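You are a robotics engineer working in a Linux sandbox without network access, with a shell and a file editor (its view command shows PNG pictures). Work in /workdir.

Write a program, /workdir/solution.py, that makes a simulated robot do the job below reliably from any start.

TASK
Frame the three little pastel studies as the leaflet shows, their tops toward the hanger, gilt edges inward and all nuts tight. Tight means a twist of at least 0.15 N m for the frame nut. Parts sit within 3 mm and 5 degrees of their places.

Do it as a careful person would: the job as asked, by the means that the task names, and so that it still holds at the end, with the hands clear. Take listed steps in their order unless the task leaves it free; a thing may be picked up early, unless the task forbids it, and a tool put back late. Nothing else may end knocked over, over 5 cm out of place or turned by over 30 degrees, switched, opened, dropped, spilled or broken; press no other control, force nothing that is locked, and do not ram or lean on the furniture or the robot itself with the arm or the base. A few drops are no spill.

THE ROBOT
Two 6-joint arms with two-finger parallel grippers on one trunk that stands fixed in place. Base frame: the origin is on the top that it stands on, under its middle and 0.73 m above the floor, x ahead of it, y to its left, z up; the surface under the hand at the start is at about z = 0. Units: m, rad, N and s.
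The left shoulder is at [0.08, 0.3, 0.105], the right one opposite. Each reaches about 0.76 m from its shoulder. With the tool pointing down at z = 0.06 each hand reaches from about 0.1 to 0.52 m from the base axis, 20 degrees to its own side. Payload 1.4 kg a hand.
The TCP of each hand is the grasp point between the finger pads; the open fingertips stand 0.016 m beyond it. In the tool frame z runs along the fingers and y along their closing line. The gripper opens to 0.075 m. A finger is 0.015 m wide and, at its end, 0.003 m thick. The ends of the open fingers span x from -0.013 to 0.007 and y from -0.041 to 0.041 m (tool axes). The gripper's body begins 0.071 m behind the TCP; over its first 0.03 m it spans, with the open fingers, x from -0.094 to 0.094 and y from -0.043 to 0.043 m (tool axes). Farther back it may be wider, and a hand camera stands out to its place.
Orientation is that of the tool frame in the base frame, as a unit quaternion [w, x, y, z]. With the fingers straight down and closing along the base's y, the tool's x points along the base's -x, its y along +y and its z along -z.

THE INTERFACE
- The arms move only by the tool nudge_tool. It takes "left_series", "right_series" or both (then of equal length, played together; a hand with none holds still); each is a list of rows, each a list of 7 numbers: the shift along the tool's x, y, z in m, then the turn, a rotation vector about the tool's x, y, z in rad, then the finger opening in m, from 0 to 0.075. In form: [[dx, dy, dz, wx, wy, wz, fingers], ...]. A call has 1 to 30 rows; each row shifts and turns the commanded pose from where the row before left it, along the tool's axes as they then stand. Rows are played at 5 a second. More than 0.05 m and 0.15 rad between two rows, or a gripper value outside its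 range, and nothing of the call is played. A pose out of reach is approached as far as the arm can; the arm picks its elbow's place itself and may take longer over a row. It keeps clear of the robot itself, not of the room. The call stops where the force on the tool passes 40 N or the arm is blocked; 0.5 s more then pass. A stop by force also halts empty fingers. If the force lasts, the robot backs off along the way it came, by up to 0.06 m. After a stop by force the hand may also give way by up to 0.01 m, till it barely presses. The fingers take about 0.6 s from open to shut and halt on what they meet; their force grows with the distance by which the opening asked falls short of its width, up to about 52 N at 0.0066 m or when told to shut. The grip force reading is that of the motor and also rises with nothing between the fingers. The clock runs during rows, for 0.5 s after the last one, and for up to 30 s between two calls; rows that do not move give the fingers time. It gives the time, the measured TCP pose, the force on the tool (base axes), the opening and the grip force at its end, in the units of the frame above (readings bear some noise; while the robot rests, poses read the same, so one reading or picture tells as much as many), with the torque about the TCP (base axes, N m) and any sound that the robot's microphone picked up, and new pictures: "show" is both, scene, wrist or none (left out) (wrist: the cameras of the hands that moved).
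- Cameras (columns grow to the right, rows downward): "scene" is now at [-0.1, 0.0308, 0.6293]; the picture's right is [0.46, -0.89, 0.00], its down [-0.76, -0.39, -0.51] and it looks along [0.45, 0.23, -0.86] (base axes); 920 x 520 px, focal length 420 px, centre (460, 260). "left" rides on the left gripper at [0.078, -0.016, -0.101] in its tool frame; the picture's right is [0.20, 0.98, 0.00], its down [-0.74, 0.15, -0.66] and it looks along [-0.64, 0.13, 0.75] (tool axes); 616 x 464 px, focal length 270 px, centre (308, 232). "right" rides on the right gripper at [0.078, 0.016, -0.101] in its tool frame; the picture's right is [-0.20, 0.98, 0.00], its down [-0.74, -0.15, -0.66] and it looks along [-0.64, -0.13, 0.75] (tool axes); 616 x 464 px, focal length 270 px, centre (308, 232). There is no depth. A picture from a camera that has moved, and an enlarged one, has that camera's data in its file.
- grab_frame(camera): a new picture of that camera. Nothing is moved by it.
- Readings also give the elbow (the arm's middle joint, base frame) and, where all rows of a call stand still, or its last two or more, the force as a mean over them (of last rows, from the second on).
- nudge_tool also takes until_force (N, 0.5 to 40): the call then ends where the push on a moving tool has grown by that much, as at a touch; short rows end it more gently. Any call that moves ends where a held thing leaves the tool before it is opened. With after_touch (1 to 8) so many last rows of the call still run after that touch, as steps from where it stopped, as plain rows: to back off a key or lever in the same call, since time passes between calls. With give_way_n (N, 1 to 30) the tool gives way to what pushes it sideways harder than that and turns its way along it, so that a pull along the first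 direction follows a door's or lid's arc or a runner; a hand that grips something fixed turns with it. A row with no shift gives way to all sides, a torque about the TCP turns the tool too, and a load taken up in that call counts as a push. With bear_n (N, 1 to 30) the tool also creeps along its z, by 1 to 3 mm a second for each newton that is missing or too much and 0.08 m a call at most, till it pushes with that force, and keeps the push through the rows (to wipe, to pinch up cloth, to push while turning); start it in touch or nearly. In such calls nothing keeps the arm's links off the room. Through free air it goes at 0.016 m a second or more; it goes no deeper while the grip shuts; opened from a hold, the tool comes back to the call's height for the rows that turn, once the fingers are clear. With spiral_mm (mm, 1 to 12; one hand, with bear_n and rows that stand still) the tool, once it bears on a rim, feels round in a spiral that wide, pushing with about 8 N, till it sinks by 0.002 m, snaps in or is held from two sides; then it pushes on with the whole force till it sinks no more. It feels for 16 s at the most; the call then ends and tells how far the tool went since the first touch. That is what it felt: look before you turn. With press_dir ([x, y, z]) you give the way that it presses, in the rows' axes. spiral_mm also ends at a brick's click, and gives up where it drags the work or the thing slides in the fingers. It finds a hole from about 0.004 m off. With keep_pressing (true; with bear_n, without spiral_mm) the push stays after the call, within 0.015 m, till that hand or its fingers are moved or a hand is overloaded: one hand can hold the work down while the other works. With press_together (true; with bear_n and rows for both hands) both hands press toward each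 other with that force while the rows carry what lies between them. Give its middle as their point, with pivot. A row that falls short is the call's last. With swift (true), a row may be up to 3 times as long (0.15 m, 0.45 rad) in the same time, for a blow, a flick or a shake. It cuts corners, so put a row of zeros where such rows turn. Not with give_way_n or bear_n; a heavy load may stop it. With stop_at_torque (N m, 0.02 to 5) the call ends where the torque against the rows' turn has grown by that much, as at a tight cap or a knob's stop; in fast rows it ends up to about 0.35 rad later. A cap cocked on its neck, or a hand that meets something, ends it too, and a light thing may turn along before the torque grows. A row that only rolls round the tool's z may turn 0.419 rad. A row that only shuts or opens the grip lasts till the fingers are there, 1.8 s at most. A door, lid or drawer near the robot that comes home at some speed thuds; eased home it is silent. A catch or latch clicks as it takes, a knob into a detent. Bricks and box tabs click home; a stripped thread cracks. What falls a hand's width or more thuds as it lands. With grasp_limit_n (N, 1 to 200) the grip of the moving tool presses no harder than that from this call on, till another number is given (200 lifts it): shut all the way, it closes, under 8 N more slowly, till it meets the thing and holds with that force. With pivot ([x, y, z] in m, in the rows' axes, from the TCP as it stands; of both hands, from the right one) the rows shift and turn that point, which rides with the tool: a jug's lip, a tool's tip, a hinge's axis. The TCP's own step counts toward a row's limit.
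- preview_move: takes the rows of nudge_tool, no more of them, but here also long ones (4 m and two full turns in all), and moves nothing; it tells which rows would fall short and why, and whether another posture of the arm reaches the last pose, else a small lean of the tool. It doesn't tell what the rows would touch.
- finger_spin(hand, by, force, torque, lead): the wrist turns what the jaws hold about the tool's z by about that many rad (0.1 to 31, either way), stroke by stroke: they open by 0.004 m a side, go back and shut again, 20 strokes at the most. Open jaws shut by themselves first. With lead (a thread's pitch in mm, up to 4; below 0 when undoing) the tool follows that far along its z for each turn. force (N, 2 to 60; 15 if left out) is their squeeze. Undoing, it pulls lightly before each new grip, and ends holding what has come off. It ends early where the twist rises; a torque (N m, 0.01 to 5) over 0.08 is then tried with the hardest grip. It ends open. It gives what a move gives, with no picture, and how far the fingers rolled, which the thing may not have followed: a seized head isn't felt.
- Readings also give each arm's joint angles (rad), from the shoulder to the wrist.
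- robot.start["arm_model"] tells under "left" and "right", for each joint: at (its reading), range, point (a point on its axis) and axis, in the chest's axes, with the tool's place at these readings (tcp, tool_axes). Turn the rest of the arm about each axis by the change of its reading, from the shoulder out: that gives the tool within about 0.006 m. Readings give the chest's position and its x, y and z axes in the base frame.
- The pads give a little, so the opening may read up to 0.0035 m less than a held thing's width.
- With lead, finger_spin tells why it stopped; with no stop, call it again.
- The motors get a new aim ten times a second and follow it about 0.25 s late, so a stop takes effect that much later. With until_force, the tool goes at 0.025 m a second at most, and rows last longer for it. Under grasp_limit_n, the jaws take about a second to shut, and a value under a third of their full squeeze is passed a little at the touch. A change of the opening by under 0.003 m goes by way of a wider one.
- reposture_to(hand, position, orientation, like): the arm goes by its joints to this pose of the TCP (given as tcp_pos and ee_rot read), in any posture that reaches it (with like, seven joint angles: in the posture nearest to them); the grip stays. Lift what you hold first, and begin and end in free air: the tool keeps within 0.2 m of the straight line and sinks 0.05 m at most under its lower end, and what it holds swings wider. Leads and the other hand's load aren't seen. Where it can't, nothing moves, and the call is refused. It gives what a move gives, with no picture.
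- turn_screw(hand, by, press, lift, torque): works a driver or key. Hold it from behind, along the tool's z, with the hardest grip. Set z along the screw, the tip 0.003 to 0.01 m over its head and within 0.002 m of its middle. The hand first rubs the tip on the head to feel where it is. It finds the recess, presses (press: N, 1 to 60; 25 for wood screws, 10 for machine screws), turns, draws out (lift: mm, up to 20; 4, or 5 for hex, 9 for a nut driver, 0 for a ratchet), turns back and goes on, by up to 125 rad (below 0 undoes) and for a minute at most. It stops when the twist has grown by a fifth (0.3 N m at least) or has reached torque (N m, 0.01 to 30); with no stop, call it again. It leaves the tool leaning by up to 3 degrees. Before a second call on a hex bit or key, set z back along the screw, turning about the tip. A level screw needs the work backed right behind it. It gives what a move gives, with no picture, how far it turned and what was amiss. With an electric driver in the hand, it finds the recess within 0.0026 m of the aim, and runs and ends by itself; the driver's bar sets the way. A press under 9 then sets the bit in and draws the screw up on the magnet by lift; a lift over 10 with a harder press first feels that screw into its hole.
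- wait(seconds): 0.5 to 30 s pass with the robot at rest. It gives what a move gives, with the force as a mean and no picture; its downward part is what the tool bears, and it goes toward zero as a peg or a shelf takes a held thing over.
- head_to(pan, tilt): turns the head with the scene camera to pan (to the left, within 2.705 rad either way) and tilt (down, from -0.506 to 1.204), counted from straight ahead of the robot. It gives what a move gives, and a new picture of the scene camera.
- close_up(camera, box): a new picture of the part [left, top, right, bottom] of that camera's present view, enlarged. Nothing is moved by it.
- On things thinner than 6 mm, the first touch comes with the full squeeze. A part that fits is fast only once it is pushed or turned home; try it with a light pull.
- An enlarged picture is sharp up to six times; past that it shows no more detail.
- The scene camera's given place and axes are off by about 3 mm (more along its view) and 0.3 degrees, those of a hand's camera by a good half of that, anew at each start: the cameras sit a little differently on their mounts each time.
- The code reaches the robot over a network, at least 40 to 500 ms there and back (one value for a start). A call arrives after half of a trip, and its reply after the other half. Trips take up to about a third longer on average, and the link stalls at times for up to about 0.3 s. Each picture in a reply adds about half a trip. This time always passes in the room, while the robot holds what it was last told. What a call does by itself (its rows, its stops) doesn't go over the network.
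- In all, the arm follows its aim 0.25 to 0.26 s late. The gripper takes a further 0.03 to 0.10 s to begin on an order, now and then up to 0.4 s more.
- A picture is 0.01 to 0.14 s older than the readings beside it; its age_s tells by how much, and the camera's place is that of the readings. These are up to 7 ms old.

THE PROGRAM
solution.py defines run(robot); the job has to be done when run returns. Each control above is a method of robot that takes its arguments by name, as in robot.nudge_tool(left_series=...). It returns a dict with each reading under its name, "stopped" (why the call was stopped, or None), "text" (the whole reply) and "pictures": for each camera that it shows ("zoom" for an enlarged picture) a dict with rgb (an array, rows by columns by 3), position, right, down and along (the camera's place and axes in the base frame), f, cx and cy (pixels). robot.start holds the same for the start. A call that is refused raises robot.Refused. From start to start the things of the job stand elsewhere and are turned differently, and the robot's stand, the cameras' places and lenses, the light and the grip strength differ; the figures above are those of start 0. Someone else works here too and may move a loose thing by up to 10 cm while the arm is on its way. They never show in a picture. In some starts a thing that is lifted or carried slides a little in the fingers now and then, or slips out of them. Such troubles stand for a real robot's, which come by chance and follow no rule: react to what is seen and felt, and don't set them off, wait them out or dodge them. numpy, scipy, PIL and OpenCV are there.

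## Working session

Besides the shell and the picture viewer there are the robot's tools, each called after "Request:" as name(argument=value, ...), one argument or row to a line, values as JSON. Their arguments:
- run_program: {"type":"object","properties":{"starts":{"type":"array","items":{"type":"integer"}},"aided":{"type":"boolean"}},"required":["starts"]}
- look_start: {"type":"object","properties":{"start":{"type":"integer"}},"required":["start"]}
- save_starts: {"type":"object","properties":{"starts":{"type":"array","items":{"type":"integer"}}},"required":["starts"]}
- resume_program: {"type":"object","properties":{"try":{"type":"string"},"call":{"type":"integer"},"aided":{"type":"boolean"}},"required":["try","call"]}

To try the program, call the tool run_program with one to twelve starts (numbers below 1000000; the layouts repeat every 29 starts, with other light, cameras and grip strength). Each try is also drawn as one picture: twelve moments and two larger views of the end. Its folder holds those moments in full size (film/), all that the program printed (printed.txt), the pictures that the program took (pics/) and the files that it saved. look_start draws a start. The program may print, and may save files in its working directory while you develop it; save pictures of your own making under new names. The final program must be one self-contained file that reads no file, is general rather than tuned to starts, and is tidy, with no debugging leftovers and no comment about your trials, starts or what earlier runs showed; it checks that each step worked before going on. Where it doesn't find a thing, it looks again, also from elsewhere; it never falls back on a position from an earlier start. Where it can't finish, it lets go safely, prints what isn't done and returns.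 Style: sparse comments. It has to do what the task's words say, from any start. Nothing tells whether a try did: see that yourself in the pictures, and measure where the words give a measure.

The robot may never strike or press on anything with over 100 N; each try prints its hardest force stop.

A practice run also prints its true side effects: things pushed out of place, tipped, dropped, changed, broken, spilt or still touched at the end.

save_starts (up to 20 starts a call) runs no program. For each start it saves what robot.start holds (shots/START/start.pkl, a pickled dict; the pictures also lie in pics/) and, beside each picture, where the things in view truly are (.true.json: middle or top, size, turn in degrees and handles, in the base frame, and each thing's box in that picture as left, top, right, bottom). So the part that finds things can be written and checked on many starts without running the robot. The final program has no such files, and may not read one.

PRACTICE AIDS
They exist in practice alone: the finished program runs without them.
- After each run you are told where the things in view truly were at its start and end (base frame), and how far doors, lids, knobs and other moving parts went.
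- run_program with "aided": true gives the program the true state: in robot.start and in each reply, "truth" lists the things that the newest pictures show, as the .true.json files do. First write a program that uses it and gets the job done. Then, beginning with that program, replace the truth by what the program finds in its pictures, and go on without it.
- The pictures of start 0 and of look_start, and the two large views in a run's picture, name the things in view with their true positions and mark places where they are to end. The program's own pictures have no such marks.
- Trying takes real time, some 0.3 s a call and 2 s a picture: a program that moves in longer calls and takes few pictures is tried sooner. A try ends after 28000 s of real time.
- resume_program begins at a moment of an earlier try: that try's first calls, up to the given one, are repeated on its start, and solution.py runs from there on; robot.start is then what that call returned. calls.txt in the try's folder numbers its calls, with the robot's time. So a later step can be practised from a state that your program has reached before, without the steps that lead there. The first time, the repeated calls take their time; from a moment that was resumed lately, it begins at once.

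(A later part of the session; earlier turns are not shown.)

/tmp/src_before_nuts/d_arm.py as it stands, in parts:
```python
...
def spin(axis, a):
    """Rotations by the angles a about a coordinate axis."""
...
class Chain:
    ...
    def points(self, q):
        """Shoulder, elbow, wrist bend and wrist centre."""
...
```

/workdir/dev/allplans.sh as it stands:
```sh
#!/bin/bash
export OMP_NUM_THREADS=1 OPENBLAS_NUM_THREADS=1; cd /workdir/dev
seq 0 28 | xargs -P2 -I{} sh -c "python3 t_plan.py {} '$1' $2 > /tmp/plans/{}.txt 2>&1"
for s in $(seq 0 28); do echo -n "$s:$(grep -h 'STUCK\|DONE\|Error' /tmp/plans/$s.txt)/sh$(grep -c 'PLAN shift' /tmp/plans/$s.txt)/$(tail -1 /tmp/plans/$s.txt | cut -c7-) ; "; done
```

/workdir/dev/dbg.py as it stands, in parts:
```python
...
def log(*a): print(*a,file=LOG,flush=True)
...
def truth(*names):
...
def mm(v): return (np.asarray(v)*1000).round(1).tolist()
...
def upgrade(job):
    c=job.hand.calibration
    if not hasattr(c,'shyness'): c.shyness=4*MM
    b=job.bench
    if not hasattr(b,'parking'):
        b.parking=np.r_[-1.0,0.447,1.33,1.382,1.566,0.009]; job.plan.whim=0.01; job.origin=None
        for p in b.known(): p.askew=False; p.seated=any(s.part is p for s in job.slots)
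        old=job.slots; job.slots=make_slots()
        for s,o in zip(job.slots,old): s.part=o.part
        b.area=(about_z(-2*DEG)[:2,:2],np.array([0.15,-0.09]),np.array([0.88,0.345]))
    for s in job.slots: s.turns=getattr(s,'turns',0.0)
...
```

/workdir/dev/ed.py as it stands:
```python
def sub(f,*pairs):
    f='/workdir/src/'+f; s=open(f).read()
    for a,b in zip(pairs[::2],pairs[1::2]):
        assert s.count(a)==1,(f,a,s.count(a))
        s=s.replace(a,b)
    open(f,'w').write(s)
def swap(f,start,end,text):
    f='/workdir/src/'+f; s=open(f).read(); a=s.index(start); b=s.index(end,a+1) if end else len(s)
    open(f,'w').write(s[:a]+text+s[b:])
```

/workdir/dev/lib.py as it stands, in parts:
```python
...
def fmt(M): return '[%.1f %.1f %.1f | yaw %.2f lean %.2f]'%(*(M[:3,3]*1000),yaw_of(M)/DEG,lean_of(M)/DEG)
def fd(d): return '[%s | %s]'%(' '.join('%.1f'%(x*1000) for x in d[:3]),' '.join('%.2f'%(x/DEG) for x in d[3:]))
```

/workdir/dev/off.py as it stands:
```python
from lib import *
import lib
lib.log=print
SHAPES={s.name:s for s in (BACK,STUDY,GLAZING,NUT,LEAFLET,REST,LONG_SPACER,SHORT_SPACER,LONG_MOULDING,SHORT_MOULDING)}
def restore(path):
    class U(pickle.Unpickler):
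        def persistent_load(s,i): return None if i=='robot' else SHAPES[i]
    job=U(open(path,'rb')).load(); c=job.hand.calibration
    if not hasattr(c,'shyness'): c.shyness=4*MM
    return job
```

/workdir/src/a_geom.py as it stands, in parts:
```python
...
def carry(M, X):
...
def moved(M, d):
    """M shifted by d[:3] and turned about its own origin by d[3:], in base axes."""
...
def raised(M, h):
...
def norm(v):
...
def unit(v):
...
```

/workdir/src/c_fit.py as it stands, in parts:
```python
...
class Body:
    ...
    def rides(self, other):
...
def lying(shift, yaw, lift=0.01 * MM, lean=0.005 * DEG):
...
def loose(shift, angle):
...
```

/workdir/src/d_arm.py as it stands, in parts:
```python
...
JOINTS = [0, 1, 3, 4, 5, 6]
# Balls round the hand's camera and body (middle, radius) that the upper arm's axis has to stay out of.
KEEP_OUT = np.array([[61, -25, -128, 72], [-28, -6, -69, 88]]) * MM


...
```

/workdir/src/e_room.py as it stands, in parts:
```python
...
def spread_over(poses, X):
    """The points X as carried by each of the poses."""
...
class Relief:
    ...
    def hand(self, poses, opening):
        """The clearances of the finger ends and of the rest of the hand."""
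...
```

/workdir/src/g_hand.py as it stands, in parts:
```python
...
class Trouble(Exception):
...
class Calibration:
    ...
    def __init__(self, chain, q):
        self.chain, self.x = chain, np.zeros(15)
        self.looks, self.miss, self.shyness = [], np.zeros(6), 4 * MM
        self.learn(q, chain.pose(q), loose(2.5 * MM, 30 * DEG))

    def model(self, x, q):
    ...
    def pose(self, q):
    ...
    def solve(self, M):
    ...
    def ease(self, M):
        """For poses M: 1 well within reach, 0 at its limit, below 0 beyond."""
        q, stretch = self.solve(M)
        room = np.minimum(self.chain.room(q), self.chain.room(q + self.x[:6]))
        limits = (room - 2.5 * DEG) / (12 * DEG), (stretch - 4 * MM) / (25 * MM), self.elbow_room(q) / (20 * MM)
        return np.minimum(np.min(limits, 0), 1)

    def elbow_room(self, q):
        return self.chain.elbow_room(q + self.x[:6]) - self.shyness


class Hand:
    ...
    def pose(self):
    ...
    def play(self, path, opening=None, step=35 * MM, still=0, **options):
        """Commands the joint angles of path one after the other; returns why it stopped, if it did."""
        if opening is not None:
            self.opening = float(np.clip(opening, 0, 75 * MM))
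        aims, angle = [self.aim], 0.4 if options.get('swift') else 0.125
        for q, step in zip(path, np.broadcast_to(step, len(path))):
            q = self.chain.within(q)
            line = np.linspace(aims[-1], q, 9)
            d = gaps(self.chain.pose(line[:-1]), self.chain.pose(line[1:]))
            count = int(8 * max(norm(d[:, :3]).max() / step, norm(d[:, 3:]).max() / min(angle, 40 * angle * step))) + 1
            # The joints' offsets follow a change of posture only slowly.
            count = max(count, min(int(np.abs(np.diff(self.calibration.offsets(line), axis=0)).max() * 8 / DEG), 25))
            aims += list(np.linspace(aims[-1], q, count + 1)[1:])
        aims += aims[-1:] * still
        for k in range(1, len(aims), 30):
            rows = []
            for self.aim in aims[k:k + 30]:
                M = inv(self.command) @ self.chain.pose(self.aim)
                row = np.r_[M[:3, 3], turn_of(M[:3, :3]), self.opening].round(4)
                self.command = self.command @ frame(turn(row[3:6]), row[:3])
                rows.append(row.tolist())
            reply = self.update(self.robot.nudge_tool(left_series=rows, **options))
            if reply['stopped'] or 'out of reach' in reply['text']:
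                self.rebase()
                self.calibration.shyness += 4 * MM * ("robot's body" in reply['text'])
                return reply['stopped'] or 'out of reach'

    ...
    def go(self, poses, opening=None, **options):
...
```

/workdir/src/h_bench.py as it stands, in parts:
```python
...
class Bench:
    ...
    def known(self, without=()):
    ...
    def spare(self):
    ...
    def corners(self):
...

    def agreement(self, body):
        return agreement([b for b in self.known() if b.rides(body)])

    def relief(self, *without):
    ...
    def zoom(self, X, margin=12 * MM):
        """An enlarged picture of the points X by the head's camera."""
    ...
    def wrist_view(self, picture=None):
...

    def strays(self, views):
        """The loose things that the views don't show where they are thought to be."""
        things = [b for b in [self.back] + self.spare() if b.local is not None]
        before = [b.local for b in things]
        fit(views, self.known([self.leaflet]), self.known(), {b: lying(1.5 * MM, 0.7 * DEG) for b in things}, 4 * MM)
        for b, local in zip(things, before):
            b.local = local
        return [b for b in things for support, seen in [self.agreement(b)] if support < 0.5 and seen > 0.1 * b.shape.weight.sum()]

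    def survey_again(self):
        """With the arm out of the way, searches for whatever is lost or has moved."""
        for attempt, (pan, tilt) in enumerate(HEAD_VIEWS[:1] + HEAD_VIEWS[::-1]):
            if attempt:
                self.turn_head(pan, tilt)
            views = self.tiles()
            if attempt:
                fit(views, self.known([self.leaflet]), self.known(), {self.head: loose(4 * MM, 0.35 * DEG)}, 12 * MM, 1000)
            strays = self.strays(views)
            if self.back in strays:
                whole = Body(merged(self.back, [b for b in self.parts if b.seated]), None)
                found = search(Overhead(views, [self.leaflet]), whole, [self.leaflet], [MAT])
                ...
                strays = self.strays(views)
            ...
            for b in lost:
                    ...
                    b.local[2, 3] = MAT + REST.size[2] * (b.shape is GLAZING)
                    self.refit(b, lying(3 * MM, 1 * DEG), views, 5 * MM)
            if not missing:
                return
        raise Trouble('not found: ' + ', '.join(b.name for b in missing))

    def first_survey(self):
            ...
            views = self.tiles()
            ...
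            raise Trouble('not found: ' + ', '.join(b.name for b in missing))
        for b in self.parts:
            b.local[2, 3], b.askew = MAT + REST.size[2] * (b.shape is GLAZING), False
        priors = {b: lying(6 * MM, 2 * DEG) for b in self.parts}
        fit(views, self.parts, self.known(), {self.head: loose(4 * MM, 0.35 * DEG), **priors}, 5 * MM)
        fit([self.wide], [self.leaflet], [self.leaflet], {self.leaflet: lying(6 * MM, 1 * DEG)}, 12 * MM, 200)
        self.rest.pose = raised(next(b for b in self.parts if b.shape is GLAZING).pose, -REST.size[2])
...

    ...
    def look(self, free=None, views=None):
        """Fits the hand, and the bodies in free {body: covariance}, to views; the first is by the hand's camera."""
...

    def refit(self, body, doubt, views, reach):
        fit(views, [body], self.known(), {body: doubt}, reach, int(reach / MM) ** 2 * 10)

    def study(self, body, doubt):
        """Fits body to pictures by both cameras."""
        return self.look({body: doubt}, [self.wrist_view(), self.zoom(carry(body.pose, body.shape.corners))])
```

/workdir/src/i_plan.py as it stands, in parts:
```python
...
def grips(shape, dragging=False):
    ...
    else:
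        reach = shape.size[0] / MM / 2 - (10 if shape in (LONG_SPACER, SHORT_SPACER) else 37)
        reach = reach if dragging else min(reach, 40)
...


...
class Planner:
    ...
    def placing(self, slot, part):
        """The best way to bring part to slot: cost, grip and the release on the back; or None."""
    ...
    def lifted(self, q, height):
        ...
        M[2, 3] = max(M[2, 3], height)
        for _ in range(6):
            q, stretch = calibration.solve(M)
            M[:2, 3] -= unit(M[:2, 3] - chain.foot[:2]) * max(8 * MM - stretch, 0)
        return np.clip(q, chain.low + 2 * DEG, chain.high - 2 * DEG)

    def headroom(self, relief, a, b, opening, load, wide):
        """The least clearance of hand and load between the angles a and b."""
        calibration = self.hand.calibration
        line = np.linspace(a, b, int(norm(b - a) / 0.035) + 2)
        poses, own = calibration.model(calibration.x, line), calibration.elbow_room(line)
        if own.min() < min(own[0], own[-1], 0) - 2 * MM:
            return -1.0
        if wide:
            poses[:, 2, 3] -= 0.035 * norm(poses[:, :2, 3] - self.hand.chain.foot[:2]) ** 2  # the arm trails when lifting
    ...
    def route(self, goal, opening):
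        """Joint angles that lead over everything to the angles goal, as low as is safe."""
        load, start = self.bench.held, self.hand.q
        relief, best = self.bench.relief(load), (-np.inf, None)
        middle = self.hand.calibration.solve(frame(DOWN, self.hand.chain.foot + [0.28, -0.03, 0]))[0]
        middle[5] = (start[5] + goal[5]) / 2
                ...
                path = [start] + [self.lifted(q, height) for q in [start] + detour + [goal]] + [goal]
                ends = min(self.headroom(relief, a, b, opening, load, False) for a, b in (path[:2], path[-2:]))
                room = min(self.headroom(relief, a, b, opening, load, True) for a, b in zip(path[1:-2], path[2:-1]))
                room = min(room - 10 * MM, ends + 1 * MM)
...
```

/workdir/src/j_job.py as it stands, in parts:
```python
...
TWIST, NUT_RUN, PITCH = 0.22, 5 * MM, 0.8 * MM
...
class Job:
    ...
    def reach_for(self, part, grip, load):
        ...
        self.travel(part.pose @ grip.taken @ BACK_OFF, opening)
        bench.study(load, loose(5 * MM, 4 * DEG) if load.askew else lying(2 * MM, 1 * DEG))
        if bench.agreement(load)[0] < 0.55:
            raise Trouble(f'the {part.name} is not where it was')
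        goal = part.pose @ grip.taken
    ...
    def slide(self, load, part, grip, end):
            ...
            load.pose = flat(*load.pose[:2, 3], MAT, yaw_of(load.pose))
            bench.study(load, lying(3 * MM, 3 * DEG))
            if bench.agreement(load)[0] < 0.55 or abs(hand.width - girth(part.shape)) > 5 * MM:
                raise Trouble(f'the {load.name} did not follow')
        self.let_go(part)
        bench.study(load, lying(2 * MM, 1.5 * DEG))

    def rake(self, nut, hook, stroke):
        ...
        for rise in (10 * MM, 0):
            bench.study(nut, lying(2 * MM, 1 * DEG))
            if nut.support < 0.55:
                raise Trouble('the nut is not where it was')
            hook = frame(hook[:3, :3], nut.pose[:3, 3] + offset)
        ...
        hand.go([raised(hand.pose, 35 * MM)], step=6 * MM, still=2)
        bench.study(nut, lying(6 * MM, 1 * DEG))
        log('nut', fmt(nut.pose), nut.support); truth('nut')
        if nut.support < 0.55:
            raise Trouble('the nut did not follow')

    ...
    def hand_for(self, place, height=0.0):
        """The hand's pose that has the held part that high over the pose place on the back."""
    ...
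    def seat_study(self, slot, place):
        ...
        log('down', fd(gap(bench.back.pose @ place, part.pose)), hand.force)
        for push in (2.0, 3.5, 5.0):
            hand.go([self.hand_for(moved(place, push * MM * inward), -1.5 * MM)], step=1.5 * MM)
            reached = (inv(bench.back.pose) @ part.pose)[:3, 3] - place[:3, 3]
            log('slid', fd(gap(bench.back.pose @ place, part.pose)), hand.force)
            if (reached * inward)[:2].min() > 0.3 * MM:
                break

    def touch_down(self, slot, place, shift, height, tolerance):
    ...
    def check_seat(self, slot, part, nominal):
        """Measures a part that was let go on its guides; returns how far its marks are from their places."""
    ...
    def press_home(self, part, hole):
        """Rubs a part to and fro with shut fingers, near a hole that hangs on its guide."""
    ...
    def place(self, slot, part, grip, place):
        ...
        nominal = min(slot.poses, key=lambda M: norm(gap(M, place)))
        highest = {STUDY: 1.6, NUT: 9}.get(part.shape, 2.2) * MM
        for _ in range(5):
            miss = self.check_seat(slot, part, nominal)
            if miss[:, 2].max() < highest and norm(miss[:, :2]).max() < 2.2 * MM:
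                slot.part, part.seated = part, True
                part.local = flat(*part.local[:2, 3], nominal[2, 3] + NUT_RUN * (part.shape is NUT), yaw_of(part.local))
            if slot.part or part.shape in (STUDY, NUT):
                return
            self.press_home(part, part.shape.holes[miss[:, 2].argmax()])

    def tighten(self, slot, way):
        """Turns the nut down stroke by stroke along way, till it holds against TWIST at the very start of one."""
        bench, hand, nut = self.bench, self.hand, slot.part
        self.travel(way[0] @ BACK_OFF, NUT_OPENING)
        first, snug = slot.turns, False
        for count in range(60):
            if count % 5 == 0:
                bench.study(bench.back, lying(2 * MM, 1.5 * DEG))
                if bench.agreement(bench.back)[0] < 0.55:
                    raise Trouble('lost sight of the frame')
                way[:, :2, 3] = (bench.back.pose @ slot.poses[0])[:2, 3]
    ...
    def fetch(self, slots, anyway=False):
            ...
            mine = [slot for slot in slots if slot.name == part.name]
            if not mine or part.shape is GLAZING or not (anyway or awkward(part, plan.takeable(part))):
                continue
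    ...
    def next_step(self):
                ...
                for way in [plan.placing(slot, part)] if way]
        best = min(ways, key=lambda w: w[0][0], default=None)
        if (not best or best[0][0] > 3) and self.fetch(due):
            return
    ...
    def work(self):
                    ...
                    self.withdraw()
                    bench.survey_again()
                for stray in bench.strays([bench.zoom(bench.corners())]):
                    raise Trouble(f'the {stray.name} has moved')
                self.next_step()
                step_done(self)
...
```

```bash
cd /workdir/dev; cat > /tmp/e1.py <<'EOF'
from ed import *
# 1. self collision
sub('d_arm.py',
"""# Balls round the hand's camera and body (middle, radius) that the upper arm's axis has to stay out of.
KEEP_OUT = np.array([[61, -25, -128, 72], [-28, -6, -69, 88]]) * MM
""",
"""# The robot keeps these balls round its hand (middle, radius) off its upper arm and its base.
KEEP_OUT = np.array([[85, -19, -106, 33], [-12, 46, -52, 40], [-24, -25, -57, 63], [-8, 37, 3, 35], [-2, -37, 0, 32]]) * MM
ARM_CORE, ARM_RADIUS = np.array([[-18, 0, -6], [-18, 0, 300]]) * MM, 40 * MM
BASE = np.array([[-100, -82, -100], [20, 82, 49]]) * MM
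""")
swap('d_arm.py',"    def elbow_room(self, q):",None,
'''    def self_room(self, q):
        """How far the hand keeps off the upper arm and the base."""
        X = spread_over(self.pose(q), KEEP_OUT[:, :3])
        by_arm = (X - self.points(q)[0][..., None, :]) @ spin(2, -q[..., 0]) @ spin(1, q[..., 1])
        by_base = X - self.foot * [1, 1, 0]
        room = np.minimum(norm(by_arm - np.clip(by_arm, *ARM_CORE)) - ARM_RADIUS, norm(by_base - np.clip(by_base, *BASE)))
        return (room - KEEP_OUT[:, 3]).min(-1)
''')
sub('g_hand.py',
"np.zeros(6), 4 * MM\n","np.zeros(6), 10 * MM\n",
"self.elbow_room(q) / (20 * MM)","self.self_room(q) / (15 * MM)",
"""    def elbow_room(self, q):
        return self.chain.elbow_room(q + self.x[:6]) - self.shyness""",
"""    def self_room(self, q):
        return self.chain.self_room(q) - min(self.shyness, 19 * MM)""",
"shyness += 4 * MM","shyness += 3 * MM")
sub('i_plan.py',
"(10 if shape in (LONG_SPACER, SHORT_SPACER) else 37)","(37 if shape is LONG_MOULDING else 10)",
"""        for _ in range(6):
            q, stretch = calibration.solve(M)
            M[:2, 3] -= unit(M[:2, 3] - chain.foot[:2]) * max(8 * MM - stretch, 0)
""",
"""        for _ in range(8):
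            q, stretch = calibration.solve(M)
            M[:2, 3] += unit(M[:2, 3] - chain.foot[:2]) * (max(-calibration.self_room(q), 0) - max(8 * MM - stretch, 0))
""",
'''    def headroom(self, relief, a, b, opening, load, wide):
        """The least clearance of hand and load between the angles a and b."""
        calibration = self.hand.calibration
''','''    def headroom(self, relief, a, b, opening, closest, wide):
        """The least clearance of hand and load between the angles a and b; closest is allowed toward the robot itself."""
        calibration, load = self.hand.calibration, self.bench.held
''',
"""        poses, own = calibration.model(calibration.x, line), calibration.elbow_room(line)
        if own.min() < min(own[0], own[-1], 0) - 2 * MM:
            return -1.0
""","""        if calibration.self_room(line).min() < closest:
            return -1.0
        poses = calibration.model(calibration.x, line)
""",
"""        load, start = self.bench.held, self.hand.q
        relief, best = self.bench.relief(load), (-np.inf, None)
        middle = self.hand.calibration.solve(""",
"""        calibration, start = self.hand.calibration, self.hand.q
        relief, best = self.bench.relief(self.bench.held), (-np.inf, None)
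        closest = min(calibration.self_room(start), calibration.self_room(goal), 0) - 2 * MM
        middle = calibration.solve(""",
"opening, load, False)","opening, closest, False)","opening, load, True)","opening, closest, True)")

# 2, 4. polishing
swap('h_bench.py',"    def strays(self, views):","    def survey_again",
'''    def strays(self, views):
        """Corrects the poses of the loose things; returns those that the views don't show near where they were."""
        things = [b for b in [self.back] + self.spare() if b.local is not None]
        before = [b.local for b in things]
        fit(views, self.known([self.leaflet]), self.known(), {b: lying(1.5 * MM, 0.7 * DEG) for b in things}, 4 * MM)
        for b, local in zip(things, before):
            support, share = self.agreement(b)
            if support < 0.75 or share < 0.2:
                b.local = local
        return [b for b in things if self.polish(b, views, 1.0) < 0.55]

''')
sub('h_bench.py',
"""    def agreement(self, body):
        return agreement([b for b in self.known() if b.rides(body)])
""",
'''    def riders(self, body):
        return [b for b in self.known() if b.rides(body)]

    def agreement(self, body):
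        """The support of body with what rides on it, and the share of it that was seen."""
        support, seen = agreement(self.riders(body))
        return support, seen / body.shape.weight.sum()
''',
"""                    self.refit(b, lying(3 * MM, 1 * DEG), views, 5 * MM)
""","""                    self.refit(b, lying(3 * MM, 1 * DEG), views, 5 * MM)
                    self.polish(b, views)
""",
"""        fit([self.wide], [self.leaflet]""","""        for b in self.parts:
            self.polish(b, views)
        fit([self.wide], [self.leaflet]""")
swap('h_bench.py',"    def refit(self, body",None,
'''    def refit(self, body, doubt, views, reach):
        fit(views, self.riders(body), self.known(), {body: doubt}, reach, int(reach / MM) ** 2 * 10)

    def polish(self, body, views, unseen=0.0):
        """Tries farther off for a body that has matched poorly. Returns its support, or unseen if it is hidden."""
        before, (support, share) = body.local, self.agreement(body)
        if support < 0.82:
            self.refit(body, lying(7 * MM, 2.5 * DEG), views, 16 * MM)
            better, shown = self.agreement(body)
            log('polish', body.name, '%.2f/%.2f -> %.2f/%.2f' % (support, share, better, shown), fd(gap(before, body.local)))
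            if better > max(support + 0.08, 0.7) and shown > 0.15:
                return better
            body.local = before
        return support if share > 0.1 else unseen

    def study(self, body, doubt, unseen=0.0):
        """Fits body to pictures by both cameras; tells whether they bear it out."""
        views = [self.wrist_view(), self.zoom(carry(body.pose, body.shape.corners))]
        self.look({body: doubt}, views)
        return body is self.held or self.polish(body, views, unseen) > 0.55
''')

sub('j_job.py',
"""        bench.study(load, loose(5 * MM, 4 * DEG) if load.askew else lying(2 * MM, 1 * DEG))
        if bench.agreement(load)[0] < 0.55:
""","""        if not bench.study(load, loose(5 * MM, 4 * DEG) if load.askew else lying(2 * MM, 1 * DEG)):
""",
"""            bench.study(load, lying(3 * MM, 3 * DEG))
            if bench.agreement(load)[0] < 0.55 or abs(""","""            if not bench.study(load, lying(3 * MM, 3 * DEG), 1.0) or abs(""",
"        bench.study(load, lying(2 * MM, 1.5 * DEG))\n","        bench.study(load, lying(3 * MM, 1.5 * DEG))\n",
"""            bench.study(nut, lying(2 * MM, 1 * DEG))
            if nut.support < 0.55:
""","""            if not bench.study(nut, lying(2 * MM, 1 * DEG)):
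""",
"""        bench.study(nut, lying(6 * MM, 1 * DEG))
        log('nut', fmt(nut.pose), nut.support); truth('nut')
        if nut.support < 0.55:
""","""        if not bench.study(nut, lying(6 * MM, 1 * DEG)):
""",
"""                bench.study(bench.back, lying(2 * MM, 1.5 * DEG))
                if bench.agreement(bench.back)[0] < 0.55:
""","""                if not bench.study(bench.back, lying(2 * MM, 1.5 * DEG)):
""",
# 3. studies
"""        for push in (2.0, 3.5, 5.0):
            hand.go([self.hand_for(moved(place, push * MM * inward), -1.5 * MM)], step=1.5 * MM)
            reached = (inv(bench.back.pose) @ part.pose)[:3, 3] - place[:3, 3]
            log('slid', fd(gap(bench.back.pose @ place, part.pose)), hand.force)
            if (reached * inward)[:2].min() > 0.3 * MM:
                break
""","""        for push in np.array([[2.5, 3, 0], [4.5, 5, 0], [5, 6.5, 0], [5, 8, 0]]) * MM:
            hand.go([self.hand_for(moved(place, push * inward), -1.5 * MM)], step=1.5 * MM)
            reached = (gap(place, inv(bench.back.pose) @ part.pose)[:3] * inward)[:2]
            log('slid', mm(reached), hand.force)
            if (reached > [-1.5 * MM, 1 * MM]).all():
                break
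""")
swap('j_job.py',"        highest = {STUDY: 1.6","    def tighten",
'''        for _ in range(5):
            miss = self.check_seat(slot, part, nominal)
            if part.shape is STUDY:
                # A study that rests on its pocket's rim is taken up again, if the fingers get at it.
                good = norm(miss).max() < 2.8 * MM or norm(miss.mean(0)) < 3 * MM and not self.plan.placing(slot, part)
            else:
                good = miss[:, 2].max() < (9 if part.shape is NUT else 2.2) * MM and norm(miss[:, :2]).max() < 3.5 * MM
            if good:
                slot.part, part.seated = part, True
                play = gap(nominal, part.local) * [1, 1, 0, 0, 0, 1] * min(1, 1 * MM / norm(miss[:, :2]).max())
                part.local = raised(moved(nominal, play), NUT_RUN * (part.shape is NUT))
            if good or part.shape in (STUDY, NUT):
                return
            self.press_home(part, part.shape.holes[miss[:, 2].argmax()])

''')
sub('j_job.py',
"            if not mine or part.shape is GLAZING or not","            if not mine or part.shape is GLAZING or part.parent or not",
"        best = min(ways, key=lambda w: w[0][0], default=None)\n",
"        best = min(ways, key=lambda w: (w[2].parent is None, w[0][0]), default=None)\n",
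"""                    bench.survey_again()
                for stray in bench.strays([bench.zoom(bench.corners())]):
                    raise Trouble(f'the {stray.name} has moved')
""","""                    bench.survey_again()
                elif strays := bench.strays([bench.zoom(bench.corners())]):
                    raise Trouble(f'the {strays[0].name} has moved')
""")
EOF
python3 /tmp/e1.py; python3 --version; grep -n "elbow_room\|bench.study\|agreement" ../src/*.py dbg.py fake.py | cut -c1-170
```

```text
Python 3.13.15
../src/c_fit.py:206:def agreement(bodies):
../src/d_arm.py:81:    def elbow_room(self, q):
../src/g_hand.py:74:        limits = (room - 2.5 * DEG) / (12 * DEG), (stretch - 4 * MM) / (25 * MM), self.elbow_room(q) / (20 * MM)
../src/g_hand.py:77:    def elbow_room(self, q):
../src/g_hand.py:78:        return self.chain.elbow_room(q + self.x[:6]) - self.shyness
../src/h_bench.py:30:    def agreement(self, body):
../src/h_bench.py:31:        return agreement([b for b in self.known() if b.rides(body)])
../src/h_bench.py:87:        return [b for b in things for support, seen in [self.agreement(b)] if support < 0.5 and seen > 0.1 * b.shape.weight.sum()]
../src/h_bench.py:160:            support, seen = agreement(still)
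../src/h_bench.py:168:        support, seen = agreement(still)
../src/i_plan.py:376:        poses, own = calibration.model(calibration.x, line), calibration.elbow_room(line)
../src/j_job.py:39:        bench.study(load, loose(5 * MM, 4 * DEG) if load.askew else lying(2 * MM, 1 * DEG))
../src/j_job.py:40:        if bench.agreement(load)[0] < 0.55:
../src/j_job.py:74:            bench.study(part, lying(1.5 * MM, 1 * DEG, 0.2 * MM, 0.1 * DEG))
../src/j_job.py:113:            bench.study(load, lying(3 * MM, 3 * DEG))
../src/j_job.py:114:            if bench.agreement(load)[0] < 0.55 or abs(hand.width - girth(part.shape)) > 5 * MM:
../src/j_job.py:117:        bench.study(load, lying(2 * MM, 1.5 * DEG))
../src/j_job.py:125:            bench.study(nut, lying(2 * MM, 1 * DEG))
../src/j_job.py:139:        bench.study(nut, lying(6 * MM, 1 * DEG))
../src/j_job.py:325:            bench.study(part, loose(3 * MM, 1.2 * DEG))
../src/j_job.py:348:                bench.study(bench.back, lying(2 * MM, 1.5 * DEG))
../src/j_job.py:349:                if bench.agreement(bench.back)[0] < 0.55:Traceback (most recent call last):
  File "/tmp/e1.py", line 1, in <module>
    from ed import *
ModuleNotFoundError: No module named 'ed'
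```

```bash
cd /workdir/dev; cp /tmp/e1.py e1.py; python3 e1.py; rm e1.py; grep -n "elbow_room\|bench.study\|agreement" ../src/*.py dbg.py fake.py | cut -c1-170; sed -i 's/c.shyness=4\*MM/c.shyness=10*MM/' off.py dbg.py; cat fake.py
```

```text
../src/c_fit.py:206:def agreement(bodies):
../src/h_bench.py:33:    def agreement(self, body):
../src/h_bench.py:35:        support, seen = agreement(self.riders(body))
../src/h_bench.py:91:            support, share = self.agreement(b)
../src/h_bench.py:170:            support, seen = agreement(still)
../src/h_bench.py:178:        support, seen = agreement(still)
../src/h_bench.py:189:        before, (support, share) = body.local, self.agreement(body)
../src/h_bench.py:192:            better, shown = self.agreement(body)
../src/j_job.py:39:        if not bench.study(load, loose(5 * MM, 4 * DEG) if load.askew else lying(2 * MM, 1 * DEG)):
../src/j_job.py:73:            bench.study(part, lying(1.5 * MM, 1 * DEG, 0.2 * MM, 0.1 * DEG))
../src/j_job.py:112:            if not bench.study(load, lying(3 * MM, 3 * DEG), 1.0) or abs(hand.width - girth(part.shape)) > 5 * MM:
../src/j_job.py:115:        bench.study(load, lying(3 * MM, 1.5 * DEG))
../src/j_job.py:123:            if not bench.study(nut, lying(2 * MM, 1 * DEG)):
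../src/j_job.py:136:        if not bench.study(nut, lying(6 * MM, 1 * DEG)):
../src/j_job.py:320:            bench.study(part, loose(3 * MM, 1.2 * DEG))
../src/j_job.py:348:                if not bench.study(bench.back, lying(2 * MM, 1.5 * DEG)):
"""offline: planning from a saved start"""
from lib import *
import lib
lib.log=print
def offline(s=0,x=None):
    class R: start=pickle.load(open(f'/workdir/shots/{s}/start.pkl','rb'))
    job=Job(R); b=job.bench
    t=json.load(open(f'/workdir/shots/{s}/pics/000_scene.true.json'))['things']; B=truth_bodies(t)
    back=B[0].pose
    B.append(Body(NUT,back@flat(-0.235,0.162,0)))
    for p in b.parts:
        o=next(o for o in B if o.shape is p.shape and (p.shape is not STUDY or p.name in o.name)); B.remove(o); p.pose=o.pose
    b.leaflet.pose=back@flat(-0.056,-0.157,0); b.rest.pose=raised(b.parts[12].pose,-0.026)
    b.mark_area()
    if x is not None: b.hand.calibration.x[:len(x)]=x
    return job
```

```bash
cd /workdir/dev; time ./allplans.sh None
```

```text
0:DONE 30 fails 0/sh2/16s, 242 MB ; 1:DONE 30 fails 0/sh2/15s, 243 MB ; 2:DONE 30 fails 0/sh3/14s, 249 MB ; 3:DONE 30 fails 0/sh3/14s, 247 MB ; 4:DONE 30 fails 0/sh3/14s, 249 MB ; 5:DONE 30 fails 0/sh3/17s, 248 MB ; 6:DONE 30 fails 0/sh3/14s, 249 MB ; 7:DONE 30 fails 0/sh2/16s, 249 MB ; 8:DONE 30 fails 0/sh3/16s, 249 MB ; 9:DONE 30 fails 0/sh3/16s, 248 MB ; 10:DONE 30 fails 0/sh2/14s, 240 MB ; 11:DONE 30 fails 0/sh3/13s, 248 MB ; 12:DONE 31 fails 0/sh3/17s, 248 MB ; 13:DONE 30 fails 0/sh3/12s, 249 MB ; 14:DONE 31 fails 0/sh4/18s, 245 MB ; 15:DONE 30 fails 0/sh3/13s, 249 MB ; 16:DONE 30 fails 0/sh3/13s, 248 MB ; 17:DONE 31 fails 0/sh3/18s, 238 MB ; 18:DONE 30 fails 0/sh2/13s, 238 MB ; 19:DONE 30 fails 0/sh3/12s, 247 MB ; 20:DONE 30 fails 0/sh3/13s, 257 MB ; 21:DONE 30 fails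 0/sh2/14s, 243 MB ; 22:DONE 30 fails 0/sh3/14s, 249 MB ; 23:DONE 30 fails 0/sh3/14s, 249 MB ; 24:DONE 30 fails 0/sh3/15s, 248 MB ; 25:DONE 30 fails 0/sh3/14s, 248 MB ; 26:DONE 30 fails 0/sh3/14s, 244 MB ; 27:DONE 29 fails 0/sh2/13s, 249 MB ; 28:DONE 30 fails 0/sh3/13s, 247 MB ; 
real	3m41.540s
user	7m1.701s
sys	0m11.311s
```

```bash
cd /workdir/dev; cat > /tmp/x.py <<'EOF'
import sys; sys.path.insert(0,'/workdir/dev')
from off import *
for run,ck in (('046_start0',519),('046_start17',608),('046_start5',None),('046_start14',None),('036_start6',554)):
    f='/workdir/runs/%s/ck_%03d.pkl'%(run,ck) if ck else sorted(glob.glob('/workdir/runs/%s/ck_4*.pkl'%run))[0]
    print(restore(f).hand.calibration.x[:12].round(4).tolist())
EOF
python3 /tmp/x.py > /tmp/cals.txt; cat /tmp/cals.txt; export OMP_NUM_THREADS=1 OPENBLAS_NUM_THREADS=1; i=0; while read c; do for s in $((i*5)) $((i*5+2)); do (python3 t_plan.py $s "$c" 2>&1 | grep "fetch short m\|STUCK\|DONE\|fail\|Error" | cut -c1-150 | sed "s/^/$i $s /") & done; wait; i=$((i+1)); done < /tmp/cals.txt
```

```text
[0.0156, -0.0041, 0.0051, -0.0019, 0.0339, -0.0414, 0.0041, -0.005, -0.0009, -0.0011, -0.0008, -0.0018]
[-0.0053, -0.0014, 0.0026, -0.065, -0.017, 0.0187, -0.0096, 0.0048, 0.0011, 0.0003, 0.0002, -0.0005]
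[0.0119, -0.0001, 0.0006, 0.0004, 0.0428, 0.0328, 0.0037, -0.0018, -0.0009, 0.0005, -0.0023, -0.0009]
[0.0086, -0.0018, 0.0059, 0.0517, 0.0103, -0.0206, 0.0176, -0.0028, -0.0019, 0.0018, -0.0005, -0.0004]
[-0.0148, 0.0015, 0.0002, 0.1475, -0.0172, 0.0144, 0.0335, 0.0051, -0.0087, 0.0001, 0.0004, -0.0005]
0 0 PLAN fetch short moulding [153.0 243.0 9.0 | yaw -89.00 lean 0.00] [238.5 200.0 9.0 | yaw -126.98 lean 0.00] [74.6 0.0 20.2 | yaw 0.00 lean 165.00]
0 0 DONE 30 fails 0
0 2 DONE 30 fails 0
1 7 DONE 30 fails 0
1 5 DONE 30 fails 0
2 12 PLAN fetch short moulding [160.0 254.0 9.0 | yaw -92.00 lean 0.00] [172.7 229.0 9.0 | yaw -81.97 lean 0.00] [72.9 0.0 20.2 | yaw 0.00 lean 175.00]
2 12 DONE 30 fails 0
2 10 PLAN fetch short moulding [152.0 249.0 9.0 | yaw -91.00 lean 0.00] [172.8 249.8 9.0 | yaw -77.62 lean 0.00] [73.7 0.0 20.3 | yaw 0.00 lean 170.00]
2 10 DONE 30 fails 0
3 15 PLAN fetch short moulding [162.0 248.0 9.0 | yaw -92.00 lean 0.00] [216.9 228.9 9.0 | yaw -127.39 lean 0.00] [73.7 0.0 20.3 | yaw 0.00 lean 170.00]
3 15 DONE 30 fails 0
3 17 PLAN fetch short moulding [151.0 247.0 9.0 | yaw -90.00 lean 0.00] [212.1 248.0 9.0 | yaw -102.15 lean 0.00] [74.6 0.0 20.2 | yaw 0.00 lean 165.00]
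3 17 DONE 30 fails 0
4 20 DONE 29 fails 0
4 22 DONE 29 fails 0
```

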